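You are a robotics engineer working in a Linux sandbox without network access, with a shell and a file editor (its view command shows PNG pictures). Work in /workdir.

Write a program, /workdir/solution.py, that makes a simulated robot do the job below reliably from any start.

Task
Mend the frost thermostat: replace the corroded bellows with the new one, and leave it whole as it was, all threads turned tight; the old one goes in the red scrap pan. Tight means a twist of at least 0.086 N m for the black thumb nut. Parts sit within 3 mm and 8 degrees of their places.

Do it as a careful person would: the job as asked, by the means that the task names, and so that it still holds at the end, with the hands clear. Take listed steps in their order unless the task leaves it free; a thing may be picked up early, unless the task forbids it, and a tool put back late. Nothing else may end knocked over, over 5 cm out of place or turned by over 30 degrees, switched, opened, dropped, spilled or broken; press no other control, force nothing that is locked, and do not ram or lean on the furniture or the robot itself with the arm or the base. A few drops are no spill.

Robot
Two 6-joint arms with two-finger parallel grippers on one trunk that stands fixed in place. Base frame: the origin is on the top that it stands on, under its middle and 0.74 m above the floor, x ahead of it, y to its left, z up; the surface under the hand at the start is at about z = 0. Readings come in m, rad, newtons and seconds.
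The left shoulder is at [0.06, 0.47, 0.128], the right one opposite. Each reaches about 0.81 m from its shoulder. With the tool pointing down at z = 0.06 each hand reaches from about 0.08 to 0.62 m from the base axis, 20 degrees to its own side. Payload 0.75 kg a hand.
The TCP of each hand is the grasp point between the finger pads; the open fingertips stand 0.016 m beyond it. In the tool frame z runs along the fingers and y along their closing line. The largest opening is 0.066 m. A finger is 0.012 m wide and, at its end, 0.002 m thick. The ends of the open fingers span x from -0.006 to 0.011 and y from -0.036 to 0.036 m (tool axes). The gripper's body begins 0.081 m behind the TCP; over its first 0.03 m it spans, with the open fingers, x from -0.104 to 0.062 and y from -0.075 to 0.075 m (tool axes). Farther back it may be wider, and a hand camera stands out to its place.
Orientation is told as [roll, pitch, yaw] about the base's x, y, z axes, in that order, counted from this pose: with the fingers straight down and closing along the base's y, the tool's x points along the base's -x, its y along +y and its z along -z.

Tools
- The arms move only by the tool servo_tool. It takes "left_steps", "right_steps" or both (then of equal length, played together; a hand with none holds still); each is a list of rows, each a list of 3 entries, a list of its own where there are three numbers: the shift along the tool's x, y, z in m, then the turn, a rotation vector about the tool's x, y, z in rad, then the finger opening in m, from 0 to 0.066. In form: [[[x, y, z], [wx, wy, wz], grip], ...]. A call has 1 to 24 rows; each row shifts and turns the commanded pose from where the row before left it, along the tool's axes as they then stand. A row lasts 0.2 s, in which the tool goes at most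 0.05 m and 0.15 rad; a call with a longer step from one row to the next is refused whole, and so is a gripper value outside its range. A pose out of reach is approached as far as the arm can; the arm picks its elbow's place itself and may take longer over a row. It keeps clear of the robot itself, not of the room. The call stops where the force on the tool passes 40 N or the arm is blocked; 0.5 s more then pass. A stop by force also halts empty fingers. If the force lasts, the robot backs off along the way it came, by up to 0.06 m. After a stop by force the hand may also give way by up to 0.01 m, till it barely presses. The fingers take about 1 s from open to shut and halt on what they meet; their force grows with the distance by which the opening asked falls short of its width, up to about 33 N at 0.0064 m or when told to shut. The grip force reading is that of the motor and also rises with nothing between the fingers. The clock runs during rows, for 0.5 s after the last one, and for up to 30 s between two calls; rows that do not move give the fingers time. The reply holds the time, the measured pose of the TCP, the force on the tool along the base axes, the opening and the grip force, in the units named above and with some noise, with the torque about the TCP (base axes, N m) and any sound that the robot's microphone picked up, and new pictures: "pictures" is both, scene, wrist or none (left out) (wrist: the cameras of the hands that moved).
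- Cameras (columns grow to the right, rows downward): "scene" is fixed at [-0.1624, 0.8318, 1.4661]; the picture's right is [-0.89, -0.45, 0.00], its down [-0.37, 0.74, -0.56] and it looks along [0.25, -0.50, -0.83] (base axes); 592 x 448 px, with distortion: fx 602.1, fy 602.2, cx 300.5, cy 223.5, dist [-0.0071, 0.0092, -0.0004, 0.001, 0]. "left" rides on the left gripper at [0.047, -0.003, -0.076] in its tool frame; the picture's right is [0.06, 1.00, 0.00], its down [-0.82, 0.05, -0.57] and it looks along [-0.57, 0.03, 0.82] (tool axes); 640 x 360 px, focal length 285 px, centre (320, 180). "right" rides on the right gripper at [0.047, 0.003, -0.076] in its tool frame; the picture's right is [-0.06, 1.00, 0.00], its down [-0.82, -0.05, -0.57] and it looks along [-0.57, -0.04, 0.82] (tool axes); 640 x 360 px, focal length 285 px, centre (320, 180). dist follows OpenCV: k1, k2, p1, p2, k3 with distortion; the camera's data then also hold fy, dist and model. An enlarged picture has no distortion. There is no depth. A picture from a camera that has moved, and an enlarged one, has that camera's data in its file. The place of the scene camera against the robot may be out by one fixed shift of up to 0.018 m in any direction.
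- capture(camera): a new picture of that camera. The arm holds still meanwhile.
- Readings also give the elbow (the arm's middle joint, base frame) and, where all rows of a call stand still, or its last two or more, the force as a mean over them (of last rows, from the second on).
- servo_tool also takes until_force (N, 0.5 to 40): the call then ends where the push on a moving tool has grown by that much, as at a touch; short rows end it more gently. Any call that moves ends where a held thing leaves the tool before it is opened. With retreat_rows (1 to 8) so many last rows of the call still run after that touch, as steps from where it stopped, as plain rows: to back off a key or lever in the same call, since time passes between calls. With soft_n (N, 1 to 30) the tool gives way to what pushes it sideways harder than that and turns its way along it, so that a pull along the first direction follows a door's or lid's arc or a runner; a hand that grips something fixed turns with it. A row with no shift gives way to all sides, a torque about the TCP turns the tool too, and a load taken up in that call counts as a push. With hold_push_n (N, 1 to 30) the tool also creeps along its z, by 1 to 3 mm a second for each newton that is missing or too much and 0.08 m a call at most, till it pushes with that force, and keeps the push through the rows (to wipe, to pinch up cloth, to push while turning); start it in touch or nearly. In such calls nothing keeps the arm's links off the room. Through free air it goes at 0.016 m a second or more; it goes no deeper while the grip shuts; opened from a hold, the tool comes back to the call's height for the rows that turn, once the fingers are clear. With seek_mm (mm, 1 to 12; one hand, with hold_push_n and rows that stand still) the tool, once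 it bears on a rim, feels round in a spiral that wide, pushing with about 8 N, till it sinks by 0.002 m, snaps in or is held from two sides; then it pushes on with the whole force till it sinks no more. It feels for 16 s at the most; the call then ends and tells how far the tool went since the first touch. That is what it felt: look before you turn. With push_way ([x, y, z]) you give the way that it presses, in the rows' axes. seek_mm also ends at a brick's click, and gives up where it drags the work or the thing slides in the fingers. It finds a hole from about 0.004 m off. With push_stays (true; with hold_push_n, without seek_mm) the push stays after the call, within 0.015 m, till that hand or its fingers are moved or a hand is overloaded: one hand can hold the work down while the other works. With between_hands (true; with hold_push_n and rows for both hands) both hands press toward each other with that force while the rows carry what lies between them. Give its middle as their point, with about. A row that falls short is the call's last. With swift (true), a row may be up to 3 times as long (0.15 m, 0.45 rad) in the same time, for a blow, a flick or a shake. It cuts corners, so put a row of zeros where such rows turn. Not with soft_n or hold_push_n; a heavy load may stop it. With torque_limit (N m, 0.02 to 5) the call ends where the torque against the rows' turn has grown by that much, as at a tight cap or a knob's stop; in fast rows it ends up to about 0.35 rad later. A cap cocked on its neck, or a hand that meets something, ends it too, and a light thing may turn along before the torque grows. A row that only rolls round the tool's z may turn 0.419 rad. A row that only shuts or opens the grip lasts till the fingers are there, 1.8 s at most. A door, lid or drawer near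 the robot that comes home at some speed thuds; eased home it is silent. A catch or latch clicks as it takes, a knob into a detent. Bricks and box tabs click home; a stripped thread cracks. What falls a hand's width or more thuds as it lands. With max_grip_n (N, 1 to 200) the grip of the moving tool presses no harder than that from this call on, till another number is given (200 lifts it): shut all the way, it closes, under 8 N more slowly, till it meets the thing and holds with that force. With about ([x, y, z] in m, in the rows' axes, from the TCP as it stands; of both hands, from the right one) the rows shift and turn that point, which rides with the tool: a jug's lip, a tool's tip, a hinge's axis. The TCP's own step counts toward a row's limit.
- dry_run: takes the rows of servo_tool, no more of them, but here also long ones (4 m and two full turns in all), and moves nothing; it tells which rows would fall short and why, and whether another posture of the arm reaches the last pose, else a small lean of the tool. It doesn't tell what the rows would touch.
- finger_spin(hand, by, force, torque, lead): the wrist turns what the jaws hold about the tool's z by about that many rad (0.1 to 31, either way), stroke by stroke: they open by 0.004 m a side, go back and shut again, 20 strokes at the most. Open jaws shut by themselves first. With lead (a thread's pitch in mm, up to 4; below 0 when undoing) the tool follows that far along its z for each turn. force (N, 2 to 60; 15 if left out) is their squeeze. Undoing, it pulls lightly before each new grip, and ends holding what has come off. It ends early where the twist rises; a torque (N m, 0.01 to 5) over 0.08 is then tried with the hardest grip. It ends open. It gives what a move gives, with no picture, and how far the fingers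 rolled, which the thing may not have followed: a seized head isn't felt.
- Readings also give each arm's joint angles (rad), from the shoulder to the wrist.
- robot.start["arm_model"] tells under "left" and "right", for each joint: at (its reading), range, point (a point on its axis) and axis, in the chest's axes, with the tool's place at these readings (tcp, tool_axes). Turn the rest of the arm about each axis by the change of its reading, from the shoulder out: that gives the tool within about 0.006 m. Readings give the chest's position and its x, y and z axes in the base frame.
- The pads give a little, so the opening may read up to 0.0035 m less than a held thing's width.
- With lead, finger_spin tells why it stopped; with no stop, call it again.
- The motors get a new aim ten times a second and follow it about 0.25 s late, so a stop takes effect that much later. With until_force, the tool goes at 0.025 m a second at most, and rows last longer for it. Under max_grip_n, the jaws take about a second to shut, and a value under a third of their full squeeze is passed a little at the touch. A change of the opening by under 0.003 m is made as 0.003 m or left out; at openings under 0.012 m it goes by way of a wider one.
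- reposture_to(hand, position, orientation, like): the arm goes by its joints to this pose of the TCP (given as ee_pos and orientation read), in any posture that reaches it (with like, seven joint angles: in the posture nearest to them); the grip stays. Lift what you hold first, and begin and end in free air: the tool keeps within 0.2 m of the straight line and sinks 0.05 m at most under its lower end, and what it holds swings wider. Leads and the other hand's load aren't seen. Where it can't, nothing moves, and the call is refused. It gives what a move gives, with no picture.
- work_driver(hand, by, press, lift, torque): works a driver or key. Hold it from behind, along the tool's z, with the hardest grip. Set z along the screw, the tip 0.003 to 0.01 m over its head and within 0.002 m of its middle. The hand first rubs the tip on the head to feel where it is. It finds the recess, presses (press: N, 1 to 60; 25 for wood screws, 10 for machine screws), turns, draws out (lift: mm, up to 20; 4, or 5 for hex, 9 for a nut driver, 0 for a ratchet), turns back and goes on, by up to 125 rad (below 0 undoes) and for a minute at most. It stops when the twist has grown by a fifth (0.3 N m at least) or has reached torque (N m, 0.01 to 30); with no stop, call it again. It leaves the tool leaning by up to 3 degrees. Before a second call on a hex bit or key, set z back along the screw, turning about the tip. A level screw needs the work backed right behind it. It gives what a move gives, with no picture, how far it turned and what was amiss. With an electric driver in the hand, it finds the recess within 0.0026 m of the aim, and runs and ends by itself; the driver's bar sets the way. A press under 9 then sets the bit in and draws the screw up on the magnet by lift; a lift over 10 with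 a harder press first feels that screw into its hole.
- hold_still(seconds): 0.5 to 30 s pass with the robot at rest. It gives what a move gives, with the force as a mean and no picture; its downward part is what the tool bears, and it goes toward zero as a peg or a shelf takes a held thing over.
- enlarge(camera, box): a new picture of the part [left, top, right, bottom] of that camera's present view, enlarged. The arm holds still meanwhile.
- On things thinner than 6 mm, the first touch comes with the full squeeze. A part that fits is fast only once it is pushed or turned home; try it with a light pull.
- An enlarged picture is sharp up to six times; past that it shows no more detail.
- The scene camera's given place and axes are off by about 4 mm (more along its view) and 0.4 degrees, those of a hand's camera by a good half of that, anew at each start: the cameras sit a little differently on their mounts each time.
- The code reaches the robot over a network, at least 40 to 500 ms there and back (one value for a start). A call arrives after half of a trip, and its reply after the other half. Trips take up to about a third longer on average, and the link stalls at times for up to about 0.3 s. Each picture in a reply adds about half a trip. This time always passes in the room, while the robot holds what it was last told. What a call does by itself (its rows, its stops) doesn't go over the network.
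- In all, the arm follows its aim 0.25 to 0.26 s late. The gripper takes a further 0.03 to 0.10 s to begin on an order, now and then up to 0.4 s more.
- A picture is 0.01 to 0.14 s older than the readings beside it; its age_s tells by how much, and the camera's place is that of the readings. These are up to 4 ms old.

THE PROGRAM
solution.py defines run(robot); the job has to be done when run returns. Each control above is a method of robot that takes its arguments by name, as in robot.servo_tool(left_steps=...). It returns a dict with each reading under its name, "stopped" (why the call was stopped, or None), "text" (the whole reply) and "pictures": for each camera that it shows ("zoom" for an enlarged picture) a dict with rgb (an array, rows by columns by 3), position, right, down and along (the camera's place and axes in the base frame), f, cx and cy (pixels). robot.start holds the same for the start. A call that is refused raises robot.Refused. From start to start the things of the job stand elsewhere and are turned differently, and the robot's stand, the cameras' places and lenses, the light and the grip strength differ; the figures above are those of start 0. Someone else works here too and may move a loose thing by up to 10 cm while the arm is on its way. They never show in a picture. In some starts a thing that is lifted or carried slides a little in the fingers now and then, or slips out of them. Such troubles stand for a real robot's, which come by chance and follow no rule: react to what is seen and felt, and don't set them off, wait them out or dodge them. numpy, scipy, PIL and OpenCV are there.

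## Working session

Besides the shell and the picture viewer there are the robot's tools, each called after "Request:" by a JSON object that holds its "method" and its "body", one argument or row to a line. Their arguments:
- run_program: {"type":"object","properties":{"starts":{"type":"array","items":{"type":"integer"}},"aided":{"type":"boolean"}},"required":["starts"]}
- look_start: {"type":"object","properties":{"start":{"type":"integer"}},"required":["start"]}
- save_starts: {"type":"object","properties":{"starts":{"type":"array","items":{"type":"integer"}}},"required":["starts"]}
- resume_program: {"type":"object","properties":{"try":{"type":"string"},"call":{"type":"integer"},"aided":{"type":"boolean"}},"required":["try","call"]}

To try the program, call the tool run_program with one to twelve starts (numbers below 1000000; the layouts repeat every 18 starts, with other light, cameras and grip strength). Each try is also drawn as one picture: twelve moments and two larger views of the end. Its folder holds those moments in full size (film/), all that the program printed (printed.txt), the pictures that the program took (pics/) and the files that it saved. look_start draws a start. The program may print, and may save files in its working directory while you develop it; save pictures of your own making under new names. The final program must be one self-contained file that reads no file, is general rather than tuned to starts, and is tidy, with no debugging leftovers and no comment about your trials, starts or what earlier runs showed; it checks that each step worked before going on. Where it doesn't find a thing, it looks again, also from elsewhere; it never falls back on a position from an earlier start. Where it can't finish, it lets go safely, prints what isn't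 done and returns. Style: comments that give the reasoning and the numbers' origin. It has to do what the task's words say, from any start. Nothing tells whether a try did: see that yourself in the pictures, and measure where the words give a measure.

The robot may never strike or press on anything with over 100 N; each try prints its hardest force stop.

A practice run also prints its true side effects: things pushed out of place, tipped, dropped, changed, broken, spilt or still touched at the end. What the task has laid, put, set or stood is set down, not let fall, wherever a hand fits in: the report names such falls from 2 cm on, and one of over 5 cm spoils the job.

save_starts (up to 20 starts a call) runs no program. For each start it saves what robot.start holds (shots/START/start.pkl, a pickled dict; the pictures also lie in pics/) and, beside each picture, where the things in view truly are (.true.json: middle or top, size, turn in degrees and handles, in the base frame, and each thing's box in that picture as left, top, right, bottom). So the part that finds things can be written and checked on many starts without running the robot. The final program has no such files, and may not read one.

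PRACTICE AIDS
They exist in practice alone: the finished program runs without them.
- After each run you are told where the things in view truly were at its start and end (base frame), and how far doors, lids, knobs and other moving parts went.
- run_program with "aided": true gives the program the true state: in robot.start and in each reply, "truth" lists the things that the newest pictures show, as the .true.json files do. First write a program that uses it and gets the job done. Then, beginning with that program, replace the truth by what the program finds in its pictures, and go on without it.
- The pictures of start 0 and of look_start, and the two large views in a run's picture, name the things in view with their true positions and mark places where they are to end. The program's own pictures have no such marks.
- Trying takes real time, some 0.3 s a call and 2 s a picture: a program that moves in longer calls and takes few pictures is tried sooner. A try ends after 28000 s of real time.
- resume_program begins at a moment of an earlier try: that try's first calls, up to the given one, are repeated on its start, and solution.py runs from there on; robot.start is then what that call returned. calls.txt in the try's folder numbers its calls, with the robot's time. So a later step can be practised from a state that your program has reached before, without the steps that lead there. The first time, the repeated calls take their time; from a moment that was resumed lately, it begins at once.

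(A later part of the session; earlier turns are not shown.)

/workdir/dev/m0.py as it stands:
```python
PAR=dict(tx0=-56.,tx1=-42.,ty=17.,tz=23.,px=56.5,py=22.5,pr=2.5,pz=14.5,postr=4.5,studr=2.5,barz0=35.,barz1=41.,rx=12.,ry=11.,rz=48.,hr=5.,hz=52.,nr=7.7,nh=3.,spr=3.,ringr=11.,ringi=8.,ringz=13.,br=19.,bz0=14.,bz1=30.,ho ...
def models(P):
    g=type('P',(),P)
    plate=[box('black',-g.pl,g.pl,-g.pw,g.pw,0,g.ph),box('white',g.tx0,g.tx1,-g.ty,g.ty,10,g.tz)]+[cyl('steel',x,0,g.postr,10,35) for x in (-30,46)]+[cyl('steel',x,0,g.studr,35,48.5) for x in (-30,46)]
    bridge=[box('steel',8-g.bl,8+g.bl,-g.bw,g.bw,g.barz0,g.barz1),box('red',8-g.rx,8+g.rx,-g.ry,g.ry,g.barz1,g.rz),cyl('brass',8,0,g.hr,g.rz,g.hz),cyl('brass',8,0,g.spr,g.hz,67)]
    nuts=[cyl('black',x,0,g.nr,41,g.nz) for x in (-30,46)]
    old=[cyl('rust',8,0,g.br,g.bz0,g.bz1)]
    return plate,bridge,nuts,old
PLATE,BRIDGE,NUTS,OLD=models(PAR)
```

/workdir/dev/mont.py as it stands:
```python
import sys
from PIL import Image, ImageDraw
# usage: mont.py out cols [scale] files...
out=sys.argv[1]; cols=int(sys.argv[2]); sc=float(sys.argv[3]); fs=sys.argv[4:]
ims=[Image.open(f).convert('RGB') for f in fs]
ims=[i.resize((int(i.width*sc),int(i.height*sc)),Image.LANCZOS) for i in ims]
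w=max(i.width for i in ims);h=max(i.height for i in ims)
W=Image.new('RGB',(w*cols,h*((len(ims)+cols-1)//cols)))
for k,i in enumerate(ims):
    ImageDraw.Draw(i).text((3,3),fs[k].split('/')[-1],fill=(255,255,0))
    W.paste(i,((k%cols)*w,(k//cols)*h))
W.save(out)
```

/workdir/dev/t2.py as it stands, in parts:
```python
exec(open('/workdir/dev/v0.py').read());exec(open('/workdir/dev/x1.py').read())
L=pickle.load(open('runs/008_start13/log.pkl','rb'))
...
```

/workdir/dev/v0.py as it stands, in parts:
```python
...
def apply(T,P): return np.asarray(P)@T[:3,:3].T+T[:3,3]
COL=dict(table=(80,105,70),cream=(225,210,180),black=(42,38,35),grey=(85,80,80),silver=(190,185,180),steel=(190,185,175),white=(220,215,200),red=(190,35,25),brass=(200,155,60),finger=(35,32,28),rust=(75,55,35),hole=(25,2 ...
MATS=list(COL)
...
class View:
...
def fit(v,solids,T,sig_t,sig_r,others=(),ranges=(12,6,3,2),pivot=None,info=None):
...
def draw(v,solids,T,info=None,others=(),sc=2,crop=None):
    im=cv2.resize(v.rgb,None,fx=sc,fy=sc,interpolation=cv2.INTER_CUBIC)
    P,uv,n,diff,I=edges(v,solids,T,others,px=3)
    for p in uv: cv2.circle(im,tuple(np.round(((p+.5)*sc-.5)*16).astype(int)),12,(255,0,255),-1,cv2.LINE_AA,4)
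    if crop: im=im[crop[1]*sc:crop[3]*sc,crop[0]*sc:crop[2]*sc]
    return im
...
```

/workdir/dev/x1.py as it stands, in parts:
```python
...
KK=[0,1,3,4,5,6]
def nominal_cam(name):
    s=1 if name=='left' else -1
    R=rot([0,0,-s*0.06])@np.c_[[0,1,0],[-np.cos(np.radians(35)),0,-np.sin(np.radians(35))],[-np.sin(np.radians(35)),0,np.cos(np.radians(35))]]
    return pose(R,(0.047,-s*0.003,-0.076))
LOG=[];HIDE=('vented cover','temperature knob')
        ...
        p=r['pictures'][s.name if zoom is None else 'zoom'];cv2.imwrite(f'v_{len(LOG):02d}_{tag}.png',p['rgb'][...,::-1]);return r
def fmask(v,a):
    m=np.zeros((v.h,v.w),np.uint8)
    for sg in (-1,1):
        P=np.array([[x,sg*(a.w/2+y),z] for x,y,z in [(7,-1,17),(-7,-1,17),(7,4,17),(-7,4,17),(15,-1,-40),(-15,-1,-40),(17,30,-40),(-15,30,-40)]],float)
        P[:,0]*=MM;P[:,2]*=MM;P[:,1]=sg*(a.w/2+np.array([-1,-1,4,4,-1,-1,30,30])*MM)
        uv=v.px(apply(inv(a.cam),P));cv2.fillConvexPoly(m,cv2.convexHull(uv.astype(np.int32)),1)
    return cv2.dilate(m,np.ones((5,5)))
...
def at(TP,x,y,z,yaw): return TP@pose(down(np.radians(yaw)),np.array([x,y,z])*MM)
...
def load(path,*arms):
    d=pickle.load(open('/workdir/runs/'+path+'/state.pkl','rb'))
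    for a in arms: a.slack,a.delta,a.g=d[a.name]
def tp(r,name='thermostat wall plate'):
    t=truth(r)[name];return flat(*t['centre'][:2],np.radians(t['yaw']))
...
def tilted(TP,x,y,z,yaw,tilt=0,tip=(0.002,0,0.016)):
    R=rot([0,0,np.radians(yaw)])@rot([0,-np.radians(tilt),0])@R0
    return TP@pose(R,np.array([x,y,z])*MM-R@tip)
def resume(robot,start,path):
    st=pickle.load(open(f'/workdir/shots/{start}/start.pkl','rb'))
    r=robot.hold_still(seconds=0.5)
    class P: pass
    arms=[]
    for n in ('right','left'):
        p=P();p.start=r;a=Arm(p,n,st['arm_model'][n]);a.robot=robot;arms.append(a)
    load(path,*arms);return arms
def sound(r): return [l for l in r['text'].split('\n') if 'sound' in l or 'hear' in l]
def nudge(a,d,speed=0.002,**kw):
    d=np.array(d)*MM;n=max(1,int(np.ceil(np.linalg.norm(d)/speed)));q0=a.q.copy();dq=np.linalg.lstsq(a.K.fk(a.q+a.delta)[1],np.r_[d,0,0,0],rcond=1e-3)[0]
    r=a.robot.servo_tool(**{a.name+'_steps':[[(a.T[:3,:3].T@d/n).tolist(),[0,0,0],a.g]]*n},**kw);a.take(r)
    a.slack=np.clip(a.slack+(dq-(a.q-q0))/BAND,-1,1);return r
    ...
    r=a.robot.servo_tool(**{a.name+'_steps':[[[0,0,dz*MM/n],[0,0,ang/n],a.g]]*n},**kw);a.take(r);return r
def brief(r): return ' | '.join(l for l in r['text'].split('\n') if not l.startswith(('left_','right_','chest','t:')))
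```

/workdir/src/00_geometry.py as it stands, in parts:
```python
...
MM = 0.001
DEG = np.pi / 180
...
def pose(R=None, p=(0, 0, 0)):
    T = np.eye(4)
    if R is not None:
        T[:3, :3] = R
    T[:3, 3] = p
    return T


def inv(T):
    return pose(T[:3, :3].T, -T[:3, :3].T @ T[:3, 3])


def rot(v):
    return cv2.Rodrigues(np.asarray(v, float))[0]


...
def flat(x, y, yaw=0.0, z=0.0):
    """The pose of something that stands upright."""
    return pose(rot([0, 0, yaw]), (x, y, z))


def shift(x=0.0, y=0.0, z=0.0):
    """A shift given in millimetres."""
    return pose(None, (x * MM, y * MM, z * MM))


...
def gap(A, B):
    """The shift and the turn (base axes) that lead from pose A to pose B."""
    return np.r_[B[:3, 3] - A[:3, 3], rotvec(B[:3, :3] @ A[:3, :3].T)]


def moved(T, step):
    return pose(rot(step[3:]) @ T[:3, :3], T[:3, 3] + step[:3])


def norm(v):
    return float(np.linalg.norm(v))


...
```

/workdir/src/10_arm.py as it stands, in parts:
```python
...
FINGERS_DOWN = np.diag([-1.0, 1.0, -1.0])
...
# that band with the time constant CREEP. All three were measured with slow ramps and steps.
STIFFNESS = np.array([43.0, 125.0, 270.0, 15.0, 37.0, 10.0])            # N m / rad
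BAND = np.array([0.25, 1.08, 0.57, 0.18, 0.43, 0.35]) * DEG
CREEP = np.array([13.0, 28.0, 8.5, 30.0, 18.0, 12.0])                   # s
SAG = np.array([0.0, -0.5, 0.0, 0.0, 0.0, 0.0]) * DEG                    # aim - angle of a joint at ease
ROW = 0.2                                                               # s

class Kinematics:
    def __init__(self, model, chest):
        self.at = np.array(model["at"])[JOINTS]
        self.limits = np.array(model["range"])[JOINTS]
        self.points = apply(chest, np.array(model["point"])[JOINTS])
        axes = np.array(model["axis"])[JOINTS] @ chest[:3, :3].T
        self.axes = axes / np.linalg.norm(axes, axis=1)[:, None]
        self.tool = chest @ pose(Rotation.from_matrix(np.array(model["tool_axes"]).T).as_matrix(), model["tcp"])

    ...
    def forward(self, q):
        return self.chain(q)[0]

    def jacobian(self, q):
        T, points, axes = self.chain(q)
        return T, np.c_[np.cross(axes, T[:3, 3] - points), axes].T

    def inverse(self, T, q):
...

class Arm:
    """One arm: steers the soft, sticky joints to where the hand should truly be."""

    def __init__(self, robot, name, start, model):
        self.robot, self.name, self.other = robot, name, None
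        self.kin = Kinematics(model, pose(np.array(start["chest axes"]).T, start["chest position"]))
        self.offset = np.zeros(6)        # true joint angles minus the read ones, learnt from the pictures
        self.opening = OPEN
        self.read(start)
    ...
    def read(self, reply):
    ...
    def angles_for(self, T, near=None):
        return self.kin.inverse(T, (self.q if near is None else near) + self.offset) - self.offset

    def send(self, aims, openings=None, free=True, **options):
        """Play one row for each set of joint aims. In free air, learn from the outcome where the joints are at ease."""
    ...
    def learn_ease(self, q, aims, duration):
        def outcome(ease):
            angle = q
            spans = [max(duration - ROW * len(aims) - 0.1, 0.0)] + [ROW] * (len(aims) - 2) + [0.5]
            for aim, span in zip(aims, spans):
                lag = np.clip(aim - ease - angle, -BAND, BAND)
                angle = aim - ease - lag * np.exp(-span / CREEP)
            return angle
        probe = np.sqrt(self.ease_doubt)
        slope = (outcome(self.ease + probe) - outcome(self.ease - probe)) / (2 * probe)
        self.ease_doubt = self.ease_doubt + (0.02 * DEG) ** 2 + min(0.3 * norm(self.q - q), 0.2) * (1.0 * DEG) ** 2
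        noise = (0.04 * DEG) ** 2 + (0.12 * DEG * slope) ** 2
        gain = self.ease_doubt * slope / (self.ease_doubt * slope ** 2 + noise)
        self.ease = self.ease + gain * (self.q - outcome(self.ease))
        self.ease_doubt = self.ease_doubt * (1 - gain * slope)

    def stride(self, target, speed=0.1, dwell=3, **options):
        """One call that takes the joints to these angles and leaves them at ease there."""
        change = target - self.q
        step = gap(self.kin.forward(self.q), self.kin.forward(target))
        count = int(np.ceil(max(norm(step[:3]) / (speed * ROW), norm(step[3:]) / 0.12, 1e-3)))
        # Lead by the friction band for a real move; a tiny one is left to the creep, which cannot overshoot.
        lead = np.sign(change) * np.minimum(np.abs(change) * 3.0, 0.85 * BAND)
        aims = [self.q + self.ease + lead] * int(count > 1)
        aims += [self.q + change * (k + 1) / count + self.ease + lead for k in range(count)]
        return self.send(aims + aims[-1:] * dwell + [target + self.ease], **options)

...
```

View /tmp/a.png

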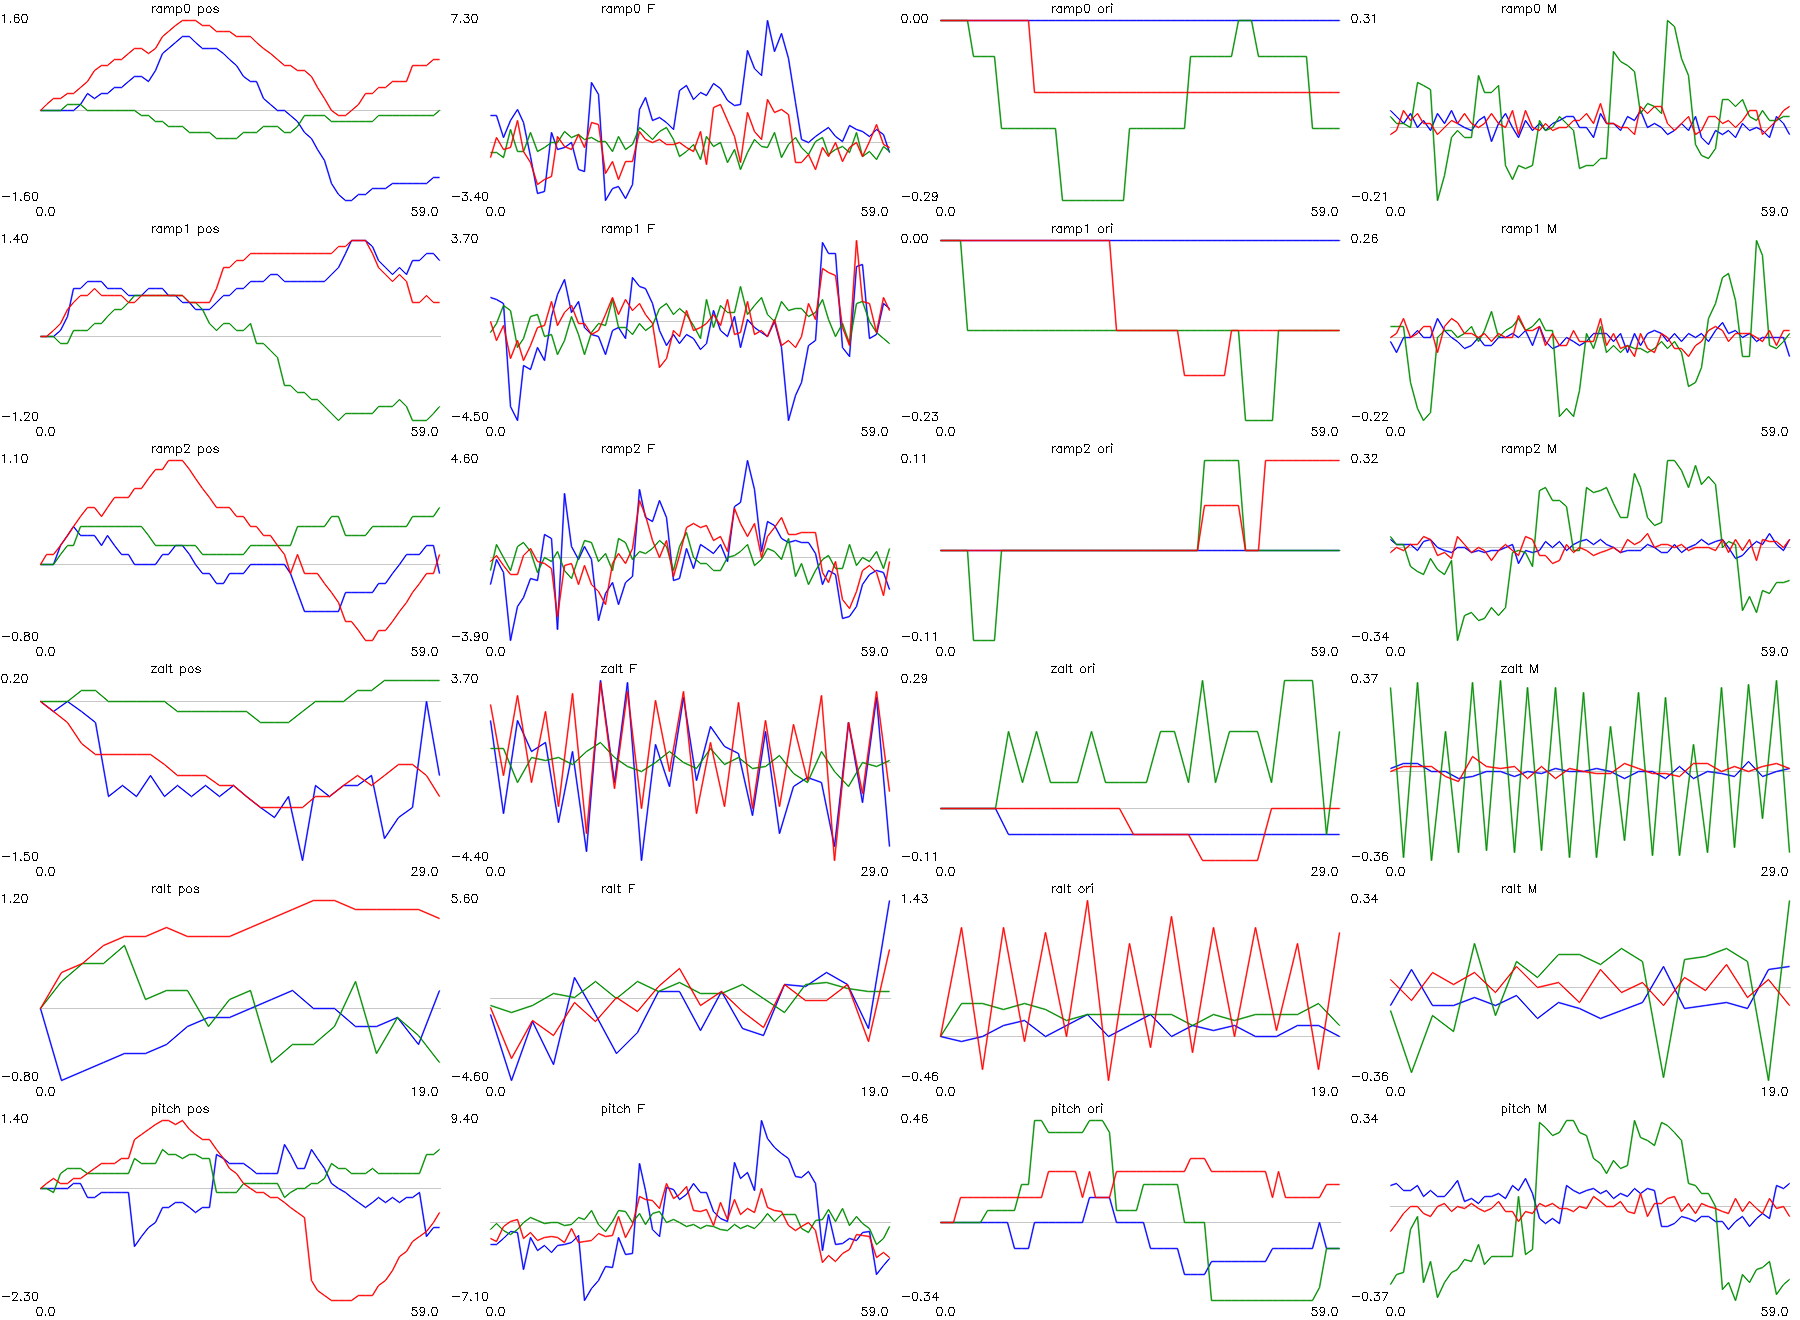

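```bash
cd /workdir
cat > dev/i5.py <<'EOF'

import pickle
np.set_printoptions(precision=2,suppress=True,linewidth=200)
def run(robot):
    A=[Arm(robot,n,robot.start,robot.start['arm_model'][n]) for n in ('right','left')];A[0].other=A[1];A[1].other=A[0]
    a=A[0];rng=np.random.default_rng(0);res={}
    def tgt(T):
        e=gap(a.T,T);t=norm(e[3:]);e[3:]*=max(0,1-.5*DEG/(t+1e-9));return a.angles_for(moved(a.T,e))
    def cur(T): a.stride(tgt(T))
    def soft(T,k=1.,top=.6,dwell=3):
        q=tgt(T);c=q-a.q;lead=np.sign(c)*np.minimum(np.abs(c)*k,top*BAND);lead[1]=np.sign(c[1])*min(abs(c[1])*8,.85*BAND[1])
        a.send([q+a.ease+lead]*(1+dwell))
    def integ(T,g=.6,dwell=2):
        q=tgt(T);c=q-a.q;aim=a.aim+g*c;aim[1]=q[1]+a.ease[1]+np.sign(c[1])*min(abs(c[1])*8,.85*BAND[1])
        a.send([aim]*(1+dwell))
    def wrist(T):
        e=gap(a.T,T);J=a.kin.jacobian(a.q)[1];W=np.r_[1,1,.5,.02,.02,.05]
        c=np.linalg.solve((J*W[:,None]).T@(J*W[:,None])+np.diag([.1,.01,.3,.03,.03,.01])**2,(J*W[:,None]).T@(W*e))
        q=a.q+c;lead=np.sign(c)*np.minimum(np.abs(c)*2,.7*BAND);lead[1]=np.sign(c[1])*min(abs(c[1])*8,.85*BAND[1])
        a.send([q+a.ease+lead]*3)
    S=dict(cur=cur,soft=soft,softlong=lambda T:soft(T,1,.6,10),none=lambda T:soft(T,0,0,6),integ=integ,wrist=wrist)
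    for rep in range(4):
        for name,f in S.items():
            T=pose(rot([0,0,rng.uniform(-.5,.5)])@FINGERS_DOWN,(rng.uniform(.38,.46),rng.uniform(-.5,-.38),.08));a.stride(a.angles_for(T));E=[]
            for k in range(6): f(T);E.append(gap(a.T,T))
            for k in range(3): T=shift(0,0,-2)@T;f(T);E.append(gap(a.T,T))
            res.setdefault(name,[]).append(E)
    for name,E in res.items():
        E=np.array(E);print(name.ljust(9),np.sqrt((E[:,:,:2]**2).sum(2).mean(0))/MM,'z',np.sqrt((E[:,:,2]**2).mean(0))/MM,'tilt',np.abs(E[:,-1,3:]).max()/DEG)
EOF
cat src/00_geometry.py src/10_arm.py dev/i5.py > solution.py
```

```text
(no output)
```

Request:
{"method": "run_program", "body": {
  "starts": [13,31,49],
  "aided": true
}}

```text
start 13: the program ran to its end; ended at 450 s after 240 calls; force stops 0; side effects: none; picture: runs/020_start13/film.png
truly, at the start (base frame, m): thermostat wall plate middle [0.26, -0.099, 0.025], turned -76.0 degrees; new bellows middle [0.159, 0.18, 0.015], turned -76.0 degrees; vented cover middle [0.26, -0.099, 0.034], turned -76.0 degrees; temperature knob middle [0.262, -0.107, 0.067], turned -76.0 degrees; red scrap pan top [0.24, -0.32, 0.004], turned -90.0 degrees; scrap pan middle [0.24, -0.32, 0.015], turned -90.0 degrees; leaflet middle [0.477, -0.041, 0.133], turned -85.0 degrees
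truly, at the end (base frame, m): thermostat wall plate middle [0.26, -0.099, 0.025], turned -76.0 degrees; new bellows middle [0.159, 0.18, 0.015], turned -76.0 degrees; vented cover middle [0.26, -0.099, 0.034], turned -76.0 degrees; temperature knob middle [0.262, -0.107, 0.067], turned -76.0 degrees; red scrap pan top [0.24, -0.32, 0.004], turned -90.0 degrees; scrap pan middle [0.24, -0.32, 0.015], turned -90.0 degrees; leaflet middle [0.477, -0.041, 0.133], turned -85.0 degrees
cur       [1.23 0.85 0.8  0.73 0.41 0.57 0.95 0.82 0.97] z [1.   0.57 0.63 0.64 0.4  0.31 0.97 1.23 0.64] tilt 0.38516597719230483
soft      [1.5  1.08 1.04 0.9  0.58 0.73 1.37 1.03 0.64] z [0.77 0.65 0.61 0.41 0.36 0.41 0.94 1.44 1.31] tilt 0.4793622973292884
softlong  [1.05 1.07 0.4  0.36 0.4  0.73 0.6  0.61 0.71] z [0.48 0.19 0.37 0.38 0.39 0.34 0.54 0.82 1.11] tilt 0.3697139030209454
none      [1.09 0.9  0.53 0.41 0.48 0.46 1.06 1.12 0.96] z [1.1  0.93 0.38 0.44 0.4  0.46 1.15 2.07 2.04] tilt 0.2999458203835327
integ     [0.85 0.7  0.94 1.   1.42 1.41 0.95 1.01 0.76] z [1.08 1.17 1.16 0.32 0.55 0.5  1.41 1.77 1.81] tilt 0.6043906790575408
wrist     [0.82 0.93 0.86 0.51 0.39 0.3  0.77 0.96 0.81] z [0.81 0.72 0.66 0.65 0.31 0.54 0.91 0.53 1.28] tilt 0.5287233677784146

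start 31: the program ran to its end; ended at 465 s after 240 calls; force stops 0; side effects: none; picture: runs/020_start31/film.png
truly, at the start (base frame, m): thermostat wall plate middle [0.26, -0.099, 0.025], turned -76.0 degrees; new bellows middle [0.159, 0.18, 0.015], turned -76.0 degrees; vented cover middle [0.26, -0.099, 0.034], turned -76.0 degrees; temperature knob middle [0.262, -0.107, 0.067], turned -76.0 degrees; red scrap pan top [0.24, -0.32, 0.004], turned -90.0 degrees; leaflet middle [0.477, -0.041, 0.133], turned -85.0 degrees; scrap pan middle [0.24, -0.32, 0.015], turned -90.0 degrees; spares tray middle [0.159, 0.18, 0.012], turned -76.0 degrees
truly, at the end (base frame, m): thermostat wall plate middle [0.26, -0.099, 0.025], turned -76.0 degrees; new bellows middle [0.159, 0.18, 0.015], turned -76.0 degrees; vented cover middle [0.26, -0.099, 0.034], turned -76.0 degrees; temperature knob middle [0.262, -0.107, 0.067], turned -76.0 degrees; red scrap pan top [0.24, -0.32, 0.004], turned -90.0 degrees; scrap pan middle [0.24, -0.32, 0.015], turned -90.0 degrees; leaflet middle [0.477, -0.041, 0.133], turned -85.0 degrees; spares tray middle [0.159, 0.18, 0.012], turned -76.0 degrees
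cur       [1.82 1.1  0.95 0.7  0.58 0.65 0.63 0.66 0.57] z [1.03 0.95 0.44 0.3  0.24 0.27 0.9  1.11 0.79] tilt 0.6055137443500187
soft      [0.48 0.23 0.44 0.45 0.36 0.36 1.03 0.78 0.68] z [0.27 0.21 0.08 0.22 0.26 0.22 1.39 1.1  1.29] tilt 0.44583253751079704
softlong  [0.67 0.79 0.55 1.16 0.51 0.62 0.95 0.92 0.82] z [1.1  0.5  0.6  0.75 0.37 0.42 0.88 0.71 1.15] tilt 0.473523017754796
none      [1.15 0.8  0.7  0.44 0.35 0.53 1.4  0.84 0.6 ] z [1.12 0.84 0.51 0.33 0.24 0.29 1.59 1.82 2.33] tilt 0.2942424578278251
integ     [0.66 0.75 0.67 0.68 1.07 1.05 0.78 1.06 0.81] z [0.87 0.72 0.64 0.56 0.41 0.31 1.33 1.59 1.56] tilt 0.3390043966135397
wrist     [1.18 1.52 0.56 1.16 0.88 0.72 0.98 0.38 0.46] z [0.48 0.37 0.39 0.42 0.33 0.25 1.55 0.84 0.78] tilt 1.0960479984456535

start 49: the program ran to its end; ended at 425 s after 240 calls; force stops 0; side effects: none; picture: runs/020_start49/film.png
truly, at the start (base frame, m): thermostat wall plate middle [0.26, -0.099, 0.025], turned -76.0 degrees; new bellows middle [0.159, 0.18, 0.015], turned -76.0 degrees; vented cover middle [0.26, -0.099, 0.034], turned -76.0 degrees; temperature knob middle [0.262, -0.107, 0.067], turned -76.0 degrees; red scrap pan top [0.24, -0.32, 0.004], turned -90.0 degrees; leaflet middle [0.477, -0.041, 0.133], turned -85.0 degrees; spares tray middle [0.159, 0.18, 0.012], turned -76.0 degrees; scrap pan middle [0.24, -0.32, 0.015], turned -90.0 degrees
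truly, at the end (base frame, m): thermostat wall plate middle [0.26, -0.099, 0.025], turned -76.0 degrees; new bellows middle [0.159, 0.18, 0.015], turned -76.0 degrees; vented cover middle [0.26, -0.099, 0.034], turned -76.0 degrees; temperature knob middle [0.262, -0.107, 0.067], turned -76.0 degrees; red scrap pan top [0.24, -0.32, 0.004], turned -90.0 degrees; scrap pan middle [0.24, -0.32, 0.015], turned -90.0 degrees; leaflet middle [0.477, -0.041, 0.133], turned -85.0 degrees; spares tray middle [0.159, 0.18, 0.012], turned -76.0 degrees
cur       [1.24 0.97 0.83 0.46 0.43 0.47 0.75 0.77 0.72] z [0.97 1.02 0.83 0.81 0.77 0.75 0.62 0.66 1.11] tilt 0.4939353583160227
soft      [0.83 0.64 1.51 0.43 0.57 0.32 1.18 1.21 0.62] z [0.4  0.35 0.37 0.65 0.43 0.15 0.89 1.47 1.4 ] tilt 0.6598946442550389
softlong  [0.87 0.86 0.32 0.58 0.42 0.36 0.45 0.69 0.67] z [0.64 0.43 0.29 0.4  0.35 0.33 0.69 0.82 0.88] tilt 0.49818631672328456
none      [1.02 0.75 0.59 0.46 0.38 0.42 0.85 0.74 0.71] z [1.02 0.71 0.54 0.5  0.47 0.38 0.58 1.71 1.78] tilt 0.6496251058023319
integ     [0.6  0.54 0.22 0.35 0.61 1.08 1.12 1.   0.7 ] z [0.85 0.86 0.62 0.44 0.34 0.3  1.77 2.17 1.66] tilt 0.2913334507025946
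wrist     [1.38 0.79 0.49 0.4  0.24 0.32 0.34 0.53 0.9 ] z [0.35 0.27 0.29 0.19 0.25 0.24 0.72 0.66 1.01] tilt 0.770063799300603
```

```bash
cd /workdir
python3 - <<'EOF'
s=open('src/10_arm.py').read()
s=s.replace("SAG = np.array([0.0, -0.5, 0.0, 0.0, 0.0, 0.0]) * DEG ","SAG = np.array([0.0, -0.8, 0.0, 0.3, 0.0, -0.2]) * DEG ")
s=s.replace("""        self.ease = self.ease + gain * (self.q - outcome(self.ease))
""","""        surprise = self.q - outcome(self.ease)
        if np.abs(surprise).max() > 1.5 * DEG:      # friction cannot explain this: something was in the way
            return
        self.ease = np.clip(self.ease + gain * surprise, SAG - 1.2 * DEG, SAG + 1.2 * DEG)
""")
i=s.index("    def stride(")
s=s[:i]+'''    def ramp(self, start, end, speed=0.1):
        """Joint aims, one a row, that lead evenly from start to end."""
        A, B = self.kin.forward(start), self.kin.forward(end)
        step, change = gap(A, B), np.abs(end - start)
        roll_only = change[:5].max() < 0.3 * DEG
        count = max(norm(step[:3]) / (speed * ROW), norm(step[3:]) / (0.13 if not roll_only else 0.13), change[:5].max() / 0.1)
        count = max(int(np.ceil(count)), 1)
        return [start + (end - start) * (k + 1) / count for k in range(count)]

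    def stride(self, target, speed=0.1, dwell=4, **options):
        """One call that takes the joints to these angles."""
        change = target - self.q
        # Lead by most of the friction band for a real move; a tiny one is left to the creep, which
        # cannot overshoot. The shoulder hardly creeps, so it is led sooner.
        lead = np.sign(change) * np.minimum(np.abs(change) * [2, 8, 2, 2, 2, 2], [0.7, 0.88, 0.7, 0.7, 0.7, 0.7] * BAND)
        first, last = self.q + self.ease + lead, target + self.ease + lead
        aims = self.ramp(first, last, speed)
        aims = self.ramp(self.aim, first) + aims if len(aims) > 1 else self.ramp(self.aim, last)
        return self.send(aims + [last] * dwell, **options)

    def nudge(self, T, **options):
        """A small move, made by the wrist where a slight lean allows it: the wrist sticks least."""
        error = gap(self.T, T)
        lean = norm(error[3:])
        error[3:] *= max(0.0, 1 - 0.3 * DEG / (lean + 1e-9))
        if norm(error[:3]) > 4 * MM or lean > 1.2 * DEG:
            return self.stride(self.angles_for(T), **options)
        weight = np.array([1, 1, 0.5, 0.04, 0.04, 0.08])
        A = self.kin.jacobian(self.q + self.offset)[1] * weight[:, None]
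        reluctance = np.diag([0.1, 0.01, 0.15, 0.03, 0.03, 0.01]) ** 2
        return self.stride(self.q + np.linalg.solve(A.T @ A + reluctance, A.T @ (weight * error)), **options)

    def settle(self, T, within=0.5, tries=6, **options):
        """Bring the hand to pose T, to within so many mm sideways."""
        for _ in range(tries):
            error = gap(self.T, T)
            if norm(error[:2]) < within * MM and abs(error[2]) < (within + 0.4) * MM and norm(error[3:]) < 1.2 * DEG:
                return True
            self.nudge(T, **options)
        return False

    def loaded(self, q, force):
        """The aims with which the hand, held at angles q, exerts this force (base axes)."""
        torque = self.kin.jacobian(q)[1][:3].T @ force
        spring = torque / STIFFNESS
        return q + self.ease + spring + np.clip(3 * spring, -0.85 * BAND, 0.85 * BAND)

    def push(self, force, q=None, dwell=2, **options):
        aim = self.loaded(self.q if q is None else q, np.asarray(force, float))
        return self.send(self.ramp(self.aim, aim, 0.02) + [aim] * dwell, free=False, **options)

    def grip(self, opening, wait=2, **options):
        return self.send([self.aim] * (1 + wait), [opening] * (1 + wait), free=False, **options)
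'''
open('src/10_arm.py','w').write(s)
v=open('dev/v0.py').read()
v=v[v.index('COL=dict'):v.index('class Kin')]
open('dev/v1.py','w').write('Rot=Rotation\n'+v)
x=open('dev/x1.py').read()
keep=lambda a,b:x[x.index(a):x.index(b)]
open('dev/h.py','w').write('''import pickle
np.set_printoptions(precision=2,suppress=True,linewidth=200)
R0=FINGERS_DOWN
'''+keep('def nominal_cam','class Arm')+keep('def fmask','def at(')+keep('def tp(','def resume')+keep('def sound','def nudge')+x[x.index('def brief'):]+'''
Arm.w=property(lambda s:s.width)
Arm.cam=property(lambda s:nominal_cam(s.name))
def look(s,M,TP,tag,sig=(0.002,0.01),ranges=(8,4,2)):
    r=s.robot.capture(camera=s.name);keep(tag,r,q=s.q,delta=s.offset.copy(),TP=TP,w=s.w,name=s.name)
    v=View(r['pictures'][s.name]);v.mask=fmask(v,s)
    T,q=fit(v,M,inv(s.T@s.cam)@TP,*sig,ranges=ranges)
    s.offset=s.kin.inverse(TP@inv(T)@inv(s.cam),s.q+s.offset)-s.q
    print(tag,'look',round(q,2),np.degrees(s.offset));cv2.imwrite(f'v_{len(LOG):02d}_{tag}.png',draw(v,M,T)[...,::-1]);return r
def snap(s,tag,zoom=None):
    r=s.robot.capture(camera=s.name) if zoom is None else s.robot.enlarge(camera=s.name,box=zoom)
    keep(tag,r,q=s.q,delta=s.offset.copy(),w=s.w,name=s.name,T=s.T)
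    p=r['pictures'][s.name if zoom is None else 'zoom'];cv2.imwrite(f'v_{len(LOG):02d}_{tag}.png',p['rgb'][...,::-1]);return r
def resume(robot,start,path):
    st=pickle.load(open(f'/workdir/shots/{start}/start.pkl','rb'));r=robot.hold_still(seconds=0.5)
    A=[Arm(robot,n,r,st['arm_model'][n]) for n in ('right','left')];A[0].other=A[1];A[1].other=A[0]
    d=pickle.load(open('/workdir/runs/'+path+'/state.pkl','rb'))
    for a in A:
        if isinstance(d[a.name],dict): a.__dict__.update(d[a.name])
        else: sl,a.offset,a.opening=d[a.name];a.aim=a.q+SAG+sl*BAND
    return A,d.get('extra')
def save(A,extra=None): pickle.dump({**{a.name:{k:getattr(a,k) for k in ('aim','ease','ease_doubt','offset','opening')} for a in A},'extra':extra},open('state.pkl','wb'))
def inP(TP,a): return (inv(TP)@a.T@[0,0,0.016,1])[:3]*1000
def roll(a,ang,step=.3,dz=0,wait=0,**kw):
    n=int(np.ceil(abs(ang)/step));r=a.robot.servo_tool(**{a.name+'_steps':[[[0,0,0],[0,0,ang/n],a.opening]]*n+[[[0,0,0],[0,0,0],a.opening]]*wait},**kw);a.read(r);a.aim=a.aim+[0,0,0,0,0,ang];return r
def tl(r): print('   ',[(t['name'].split()[-1],[round(c*1000) for c in t['centre']],t['yaw'],t['tilt']) for t in r['truth'] if t['name'] not in ('leaflet','scrap pan','red scrap pan','spares tray','new bellows')+HIDE])
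''')
EOF
cat > dev/e13.py <<'EOF'
def run(robot):
    A,_=resume(robot,13,'014_start13');a,b=A;TP=flat(0.257,-0.104,np.radians(-74));M=PLATE+BRIDGE+NUTS+OLD
    tip=(0,0,0.016)
    a.opening=.03
    a.settle(tilted(TP,46,0,65,90,0,tip),1);look(a,M,TP,'n')
    a.settle(tilted(TP,46,0,55,90,0,tip));look(a,M,TP,'n')
    a.settle(tilted(TP,46,0,44,90,0,tip),speed=.02);tl(look(a,M,TP,'n'));print(inP(TP,a))
    r=a.grip(0,max_grip_n=200);print(a.w,r['right_grip_force'],inP(TP,a));tl(snap(a,'g',[240,70,400,160]))
    a.push([0,0,-18]);print(a.force,inP(TP,a));tl(snap(a,'g',[240,70,400,160]))
    for i in range(8):
        r=roll(a,-0.1,.05);print(a.force,a.torque,inP(TP,a),a.w,(a.aim-a.q)[5]/DEG,sound(r));tl(snap(a,'r'))
    save(A)
EOF
cat > dev/b.sh <<'EOF'
cd /workdir; cat src/00_geometry.py src/10_arm.py dev/v1.py dev/h.py dev/m0.py dev/$1.py > solution.py
EOF
sh dev/b.sh e13
```

```text
(no output)
```

Request:
{"method": "resume_program", "body": {
  "try": "014_start13",
  "call": 154,
  "aided": true
}}

```text
start 13: the program ran to its end; ended at 202 s after 27 calls; force stops 1, the hardest at 40 N; side effects: fr bridge is still touched; fr nut1 is still touched; picture: runs/021_start13/film.png
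truly, at the start (base frame, m): thermostat wall plate middle [0.26, -0.099, 0.025], turned -76.0 degrees; new bellows middle [0.159, 0.18, 0.015], turned -76.0 degrees; vented cover middle [0.26, -0.099, 0.034], turned -76.0 degrees; temperature knob middle [0.262, -0.107, 0.067], turned -76.0 degrees; red scrap pan top [0.24, -0.32, 0.004], turned -90.0 degrees; scrap pan middle [0.24, -0.32, 0.015], turned -90.0 degrees; leaflet middle [0.477, -0.041, 0.133], turned -85.0 degrees
truly, at the end (base frame, m): thermostat wall plate middle [0.232, -0.12, 0.025], turned -37.0 degrees; new bellows middle [0.159, 0.18, 0.015], turned -76.0 degrees; switch bridge middle [0.238, -0.125, 0.051], turned -37.0 degrees; black thumb nut middle [0.208, -0.102, 0.046], turned -37.0 degrees; black thumb nut middle [0.269, -0.148, 0.046], turned -34.0 degrees; vented cover middle [0.103, -0.145, 0.024], turned -75.0 degrees; temperature knob middle [0.191, -0.157, 0.01], turned -76.0 degrees; corroded bellows middle [0.239, -0.125, 0.022], turned -38.0 degrees; red scrap pan top [0.24, -0.32, 0.004], turned -90.0 degrees; scrap pan middle [0.24, -0.32, 0.015], turned -90.0 degrees; leaflet middle [0.477, -0.041, 0.133], turned -85.0 degrees; spares tray middle [0.159, 0.18, 0.012], turned -76.0 degrees
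0), ('bellows', [260, -112, 22], -75.0, 0)]
[ 0.5 -0.3 38.7] [46.42  0.41 42.99]
    [('plate', [258, -104, 24], -75.0, 0), ('bridge', [260, -112, 50], -75.0, 0), ('nut', [250, -75, 46], -75.0, 0), ('nut', [270, -148, 46], -75.0, 0), ('bellows', [260, -112, 21], -75.0, 0)]
[-0.6 -1.7  1. ] [0.13 0.   0.12] [46.06  0.49 42.94] 0.0148 -3.43736908973942 []
    [('plate', [259, -104, 25], -76.0, 0), ('bridge', [261, -112, 50], -76.0, 0), ('nut', [251, -75, 46], -75.0, 0), ('nut', [270, -148, 46], -72.0, 0), ('bellows', [261, -112, 22], -76.0, 0)]
[-1.4 -0.2 -0.2] [ 0.1   0.12 -0.18] [45.54  0.02 43.02] 0.0148 -5.701829040488564 []
    [('plate', [255, -104, 25], -71.0, 0), ('bridge', [257, -112, 51], -71.0, 0), ('nut', [245, -76, 46], -71.0, 0), ('nut', [270, -148, 46], -68.0, 0), ('bellows', [258, -112, 22], -72.0, 0)]
[-0.4  0.1 -0.4] [ 0.18  0.06 -0.12] [45.56 -0.29 42.91] 0.0148 -5.792072058086262 []
    [('plate', [251, -106, 25], -66.0, 0), ('bridge', [254, -113, 51], -66.0, 0), ('nut', [238, -79, 46], -66.0, 0), ('nut', [269, -148, 46], -63.0, 0), ('bellows', [254, -113, 22], -66.0, 0)]
[-1.4  0.7  2.1] [-0.11  0.13 -0.15] [45.11 -0.7  42.93] 0.0148 -5.821487807735412 []
    [('plate', [246, -108, 25], -60.0, 0), ('bridge', [250, -115, 51], -60.0, 0), ('nut', [231, -82, 46], -60.0, 0), ('nut', [269, -148, 46], -57.0, 0), ('bellows', [250, -115, 22], -61.0, 0)]
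[-0.6  1.7  2.9] [-0.1   0.13 -0.13] [44.54 -0.87 42.94] 0.0148 -5.641965502567835 []
    [('plate', [241, -110, 25], -54.0, 0), ('bridge', [246, -117, 51], -54.0, 0), ('nut', [224, -86, 46], -54.0, 0), ('nut', [268, -147, 46], -51.0, 0), ('bellows', [246, -116, 22], -55.0, 0)]
[-0.1  3.2  2.4] [-0.16  0.19 -0.15] [44.92 -0.65 42.93] 0.0148 -5.824839233802386 []
    [('plate', [238, -113, 25], -49.0, 0), ('bridge', [244, -119, 51], -49.0, 0), ('nut', [218, -90, 46], -49.0, 0), ('nut', [269, -147, 46], -46.0, 0), ('bellows', [244, -119, 22], -49.0, 0)]
[-0.1  1.9  1.5] [-0.14  0.1  -0.12] [44.78 -0.83 42.92] 0.0148 -5.636613059560676 []
    [('plate', [235, -116, 25], -43.0, 0), ('bridge', [241, -122, 51], -43.0, 0), ('nut', [213, -96, 46], -43.0, 0), ('nut', [268, -147, 46], -40.0, 0), ('bellows', [241, -122, 22], -43.0, 0)]
[0.6 2.7 2.4] [-0.15  0.26 -0.17] [45.05 -0.68 42.91] 0.0148 -5.842257267288766 []
    [('plate', [232, -120, 25], -37.0, 0), ('bridge', [238, -125, 51], -37.0, 0), ('nut', [208, -102, 46], -37.0, 0), ('nut', [269, -148, 46], -34.0, 0), ('bellows', [239, -125, 22], -38.0, 0)]
```

```bash
cd /workdir; head -14 runs/021_start13/printed.txt | cut -c1-250; cat runs/021_start13/calls.txt | cut -c1-260 | tail -30 | head -16; python3 dev/mont.py /tmp/a.png 2 1 runs/021_start13/v_04_g.png runs/021_start13/v_05_g.png runs/021_start13/v_06_r.png runs/021_start13/v_13_r.png
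```

```text
n look 0.52 [-0.25 -0.86  0.35  2.22 -0.89 -2.23]
n look 0.5 [-0.22 -0.65  0.13  2.25 -0.6  -2.14]
n look 0.48 [-0.12 -0.68  0.1   2.09 -0.51 -1.94]
    [('plate', [257, -104, 25], -74.0, 0), ('bridge', [259, -112, 50], -74.0, 0), ('nut', [249, -75, 46], -74.0, 0), ('nut', [270, -148, 46], -74.0, 0), ('bellows', [260, -112, 22], -75.0, 0)]
[45.87 -0.38 43.75]
0.0148 33.2 [46.15  0.39 42.98]
    [('plate', [258, -104, 25], -75.0, 0), ('bridge', [260, -112, 50], -75.0, 0), ('nut', [250, -75, 46], -75.0, 0), ('nut', [270, -148, 46], -75.0, 0), ('bellows', [260, -112, 22], -75.0, 0)]
[ 0.5 -0.3 38.7] [46.42  0.41 42.99]
    [('plate', [258, -104, 24], -75.0, 0), ('bridge', [260, -112, 50], -75.0, 0), ('nut', [250, -75, 46], -75.0, 0), ('nut', [270, -148, 46], -75.0, 0), ('bellows', [260, -112, 21], -75.0, 0)]
[-0.6 -1.7  1. ] [0.13 0.   0.12] [46.06  0.49 42.94] 0.0148 -3.43736908973942 []
    [('plate', [259, -104, 25], -76.0, 0), ('bridge', [261, -112, 50], -76.0, 0), ('nut', [251, -75, 46], -75.0, 0), ('nut', [270, -148, 46], -72.0, 0), ('bellows', [261, -112, 22], -76.0, 0)]
[-1.4 -0.2 -0.2] [ 0.1   0.12 -0.18] [45.54  0.02 43.02] 0.0148 -5.701829040488564 []
    [('plate', [255, -104, 25], -71.0, 0), ('bridge', [257, -112, 51], -71.0, 0), ('nut', [245, -76, 46], -71.0, 0), ('nut', [270, -148, 46], -68.0, 0), ('bellows', [258, -112, 22], -72.0, 0)]
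[-0.4  0.1 -0.4] [ 0.18  0.06 -0.12] [45.56 -0.29 42.91] 0.0148 -5.792072058086262 []
152 172.5 s enlarge
153 174.7 s servo_tool
154 175.8 s servo_tool
155 177.0 s hold_still
156 181.3 s servo_tool
157 181.4 s capture
158 183.6 s servo_tool
159 183.7 s capture
160 186.2 s servo_tool
161 186.4 s capture
162 188.1 s servo_tool
163 188.3 s enlarge
164 190.9 s servo_tool
165 191.1 s enlarge
166 192.3 s servo_tool
167 192.5 s capture
```

View /tmp/a.png

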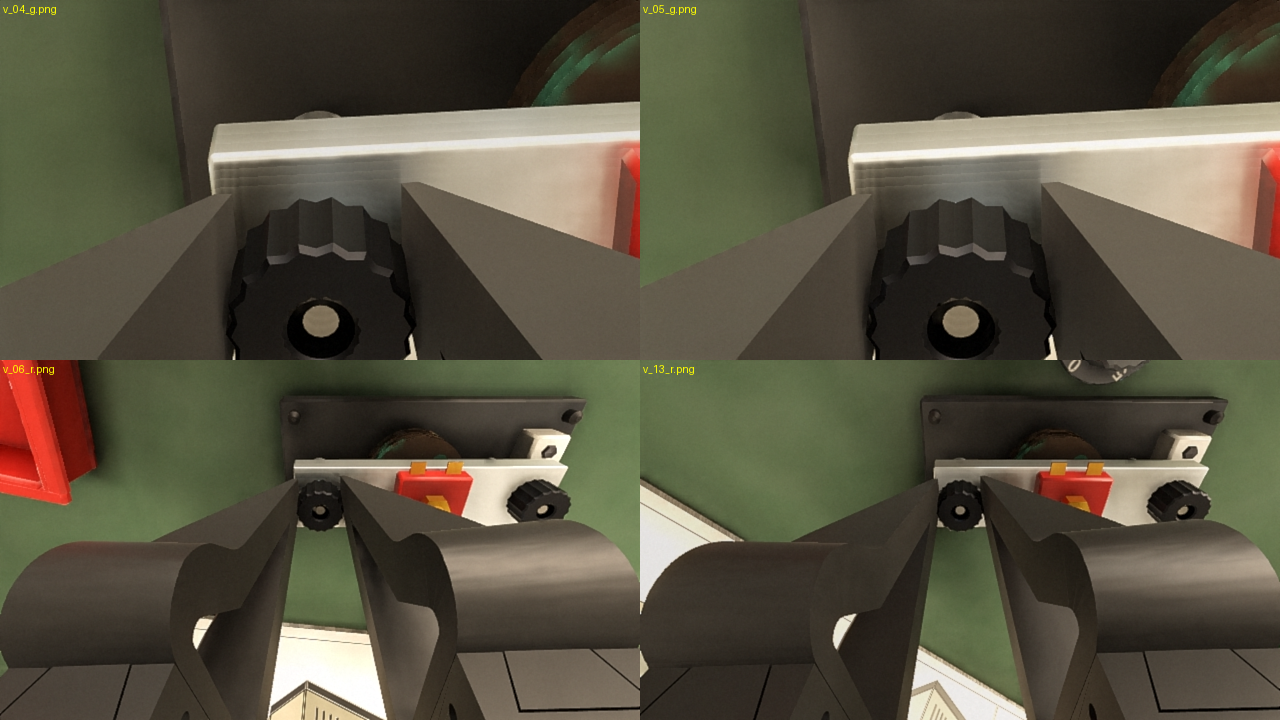

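```bash
cd /workdir; sed -i 's/STIFFNESS = np.array(\[43.0, 125.0, 270.0, 15.0, 37.0, 10.0\])/STIFFNESS = np.array([70.0, 220.0, 400.0, 20.0, 60.0, 10.0])/' src/10_arm.py
sed -i 's/46,0,44,90/46,0,45.5,90/' dev/e13.py; sh dev/b.sh e13
```

```text
(no output)
```

Request:
{"method": "resume_program", "body": {
  "try": "014_start13",
  "call": 154,
  "aided": true
}}

```text
start 13: the program ran to its end; ended at 208 s after 30 calls; force stops 0; side effects: fr bridge is still touched; fr nut1 is still touched; picture: runs/022_start13/film.png
truly, at the start (base frame, m): thermostat wall plate middle [0.26, -0.099, 0.025], turned -76.0 degrees; new bellows middle [0.159, 0.18, 0.015], turned -76.0 degrees; vented cover middle [0.26, -0.099, 0.034], turned -76.0 degrees; temperature knob middle [0.262, -0.107, 0.067], turned -76.0 degrees; red scrap pan top [0.24, -0.32, 0.004], turned -90.0 degrees; scrap pan middle [0.24, -0.32, 0.015], turned -90.0 degrees; leaflet middle [0.477, -0.041, 0.133], turned -85.0 degrees
truly, at the end (base frame, m): thermostat wall plate middle [0.257, -0.103, 0.024], turned -74.0 degrees; new bellows middle [0.159, 0.18, 0.015], turned -76.0 degrees; switch bridge middle [0.259, -0.111, 0.05], turned -74.0 degrees; black thumb nut middle [0.248, -0.074, 0.046], turned -74.0 degrees; black thumb nut middle [0.269, -0.147, 0.046], turned -51.0 degrees; vented cover middle [0.103, -0.145, 0.024], turned -75.0 degrees; temperature knob middle [0.191, -0.157, 0.01], turned -76.0 degrees; corroded bellows middle [0.259, -0.111, 0.021], turned -75.0 degrees; red scrap pan top [0.24, -0.32, 0.004], turned -90.0 degrees; scrap pan middle [0.24, -0.32, 0.015], turned -90.0 degrees; leaflet middle [0.477, -0.041, 0.133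], turned -85.0 degrees; spares tray middle [0.159, 0.18, 0.012], turned -76.0 degrees
s', [260, -111, 22], -75.0, 0)]
[-0.5 -2.  20.9] [45.18  0.32 46.34]
    [('plate', [257, -103, 24], -74.0, 0), ('bridge', [259, -110, 50], -74.0, 0), ('nut', [249, -74, 46], -74.0, 0), ('nut', [269, -147, 46], -74.0, 0), ('bellows', [259, -111, 21], -75.0, 0)]
[ 4.9  3.3 19.4] [-0.24  0.16 -0.15] [45.15  0.12 45.55] 0.0148 -1.2418343450260239 []
    [('plate', [257, -103, 24], -74.0, 0), ('bridge', [259, -110, 50], -74.0, 0), ('nut', [249, -74, 46], -74.0, 0), ('nut', [269, -147, 46], -74.0, 0), ('bellows', [259, -111, 21], -75.0, 0)]
[ 1.5 -0.4 18.7] [-0.11  0.16 -0.11] [45.23  0.08 45.02] 0.0146 -1.005515023751729 []
    [('plate', [257, -103, 24], -74.0, 0), ('bridge', [259, -111, 50], -74.0, 0), ('nut', [249, -74, 46], -74.0, 0), ('nut', [269, -147, 46], -74.0, 0), ('bellows', [259, -111, 21], -75.0, 0)]
[ 0.4 -1.3 17.3] [ 0.29 -0.15  0.05] [45.07 -0.31 43.84] 0.0142 -0.7915921667839737 []
    [('plate', [257, -103, 24], -74.0, 0), ('bridge', [259, -111, 50], -74.0, 0), ('nut', [249, -74, 46], -74.0, 0), ('nut', [269, -147, 46], -74.0, 0), ('bellows', [259, -111, 21], -75.0, 0)]
[ 3.6  3.9 19.9] [-0.24  0.25 -0.16] [45.32 -0.49 43.52] 0.0138 -1.130136433279703 []
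    [('plate', [257, -103, 24], -74.0, 0), ('bridge', [259, -111, 50], -74.0, 0), ('nut', [249, -74, 46], -74.0, 0), ('nut', [269, -147, 46], -74.0, 0), ('bellows', [259, -111, 21], -75.0, 0)]
[-2.  -1.5 19.3] [ 0.02 -0.24 -0.03] [45.37 -0.51 43.53] 0.0138 -0.7362319860671372 []
    [('plate', [257, -103, 24], -74.0, 0), ('bridge', [259, -111, 50], -74.0, 0), ('nut', [249, -74, 46], -74.0, 0), ('nut', [269, -147, 46], -68.0, 0), ('bellows', [259, -111, 21], -75.0, 0)]
[ 5.2  5.4 21.3] [-0.15  0.28 -0.19] [45.42 -0.52 43.41] 0.0138 -1.3723053564806977 []
    [('plate', [257, -103, 24], -74.0, 0), ('bridge', [259, -111, 50], -74.0, 0), ('nut', [249, -74, 46], -74.0, 0), ('nut', [269, -147, 46], -63.0, 0), ('bellows', [259, -111, 21], -75.0, 0)]
[-1.5 -1.8 17.2] [ 0.05 -0.29 -0.1 ] [45.45 -0.65 43.52] 0.0138 -0.5818826297925634 []
    [('plate', [257, -103, 24], -74.0, 0), ('bridge', [259, -111, 50], -74.0, 0), ('nut', [249, -74, 46], -74.0, 0), ('nut', [269, -147, 46], -56.0, 0), ('bellows', [259, -111, 21], -75.0, 0)]
[-1.6 -3.3 14.2] [ 0.39 -0.2  -0.18] [45.49 -0.65 43.5 ] 0.0138 -1.1958350030774894 []
    [('plate', [257, -103, 24], -74.0, 0), ('bridge', [259, -111, 50], -74.0, 0), ('nut', [248, -74, 46], -74.0, 0), ('nut', [269, -147, 46], -51.0, 0), ('bellows', [259, -111, 21], -75.0, 0)]
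```

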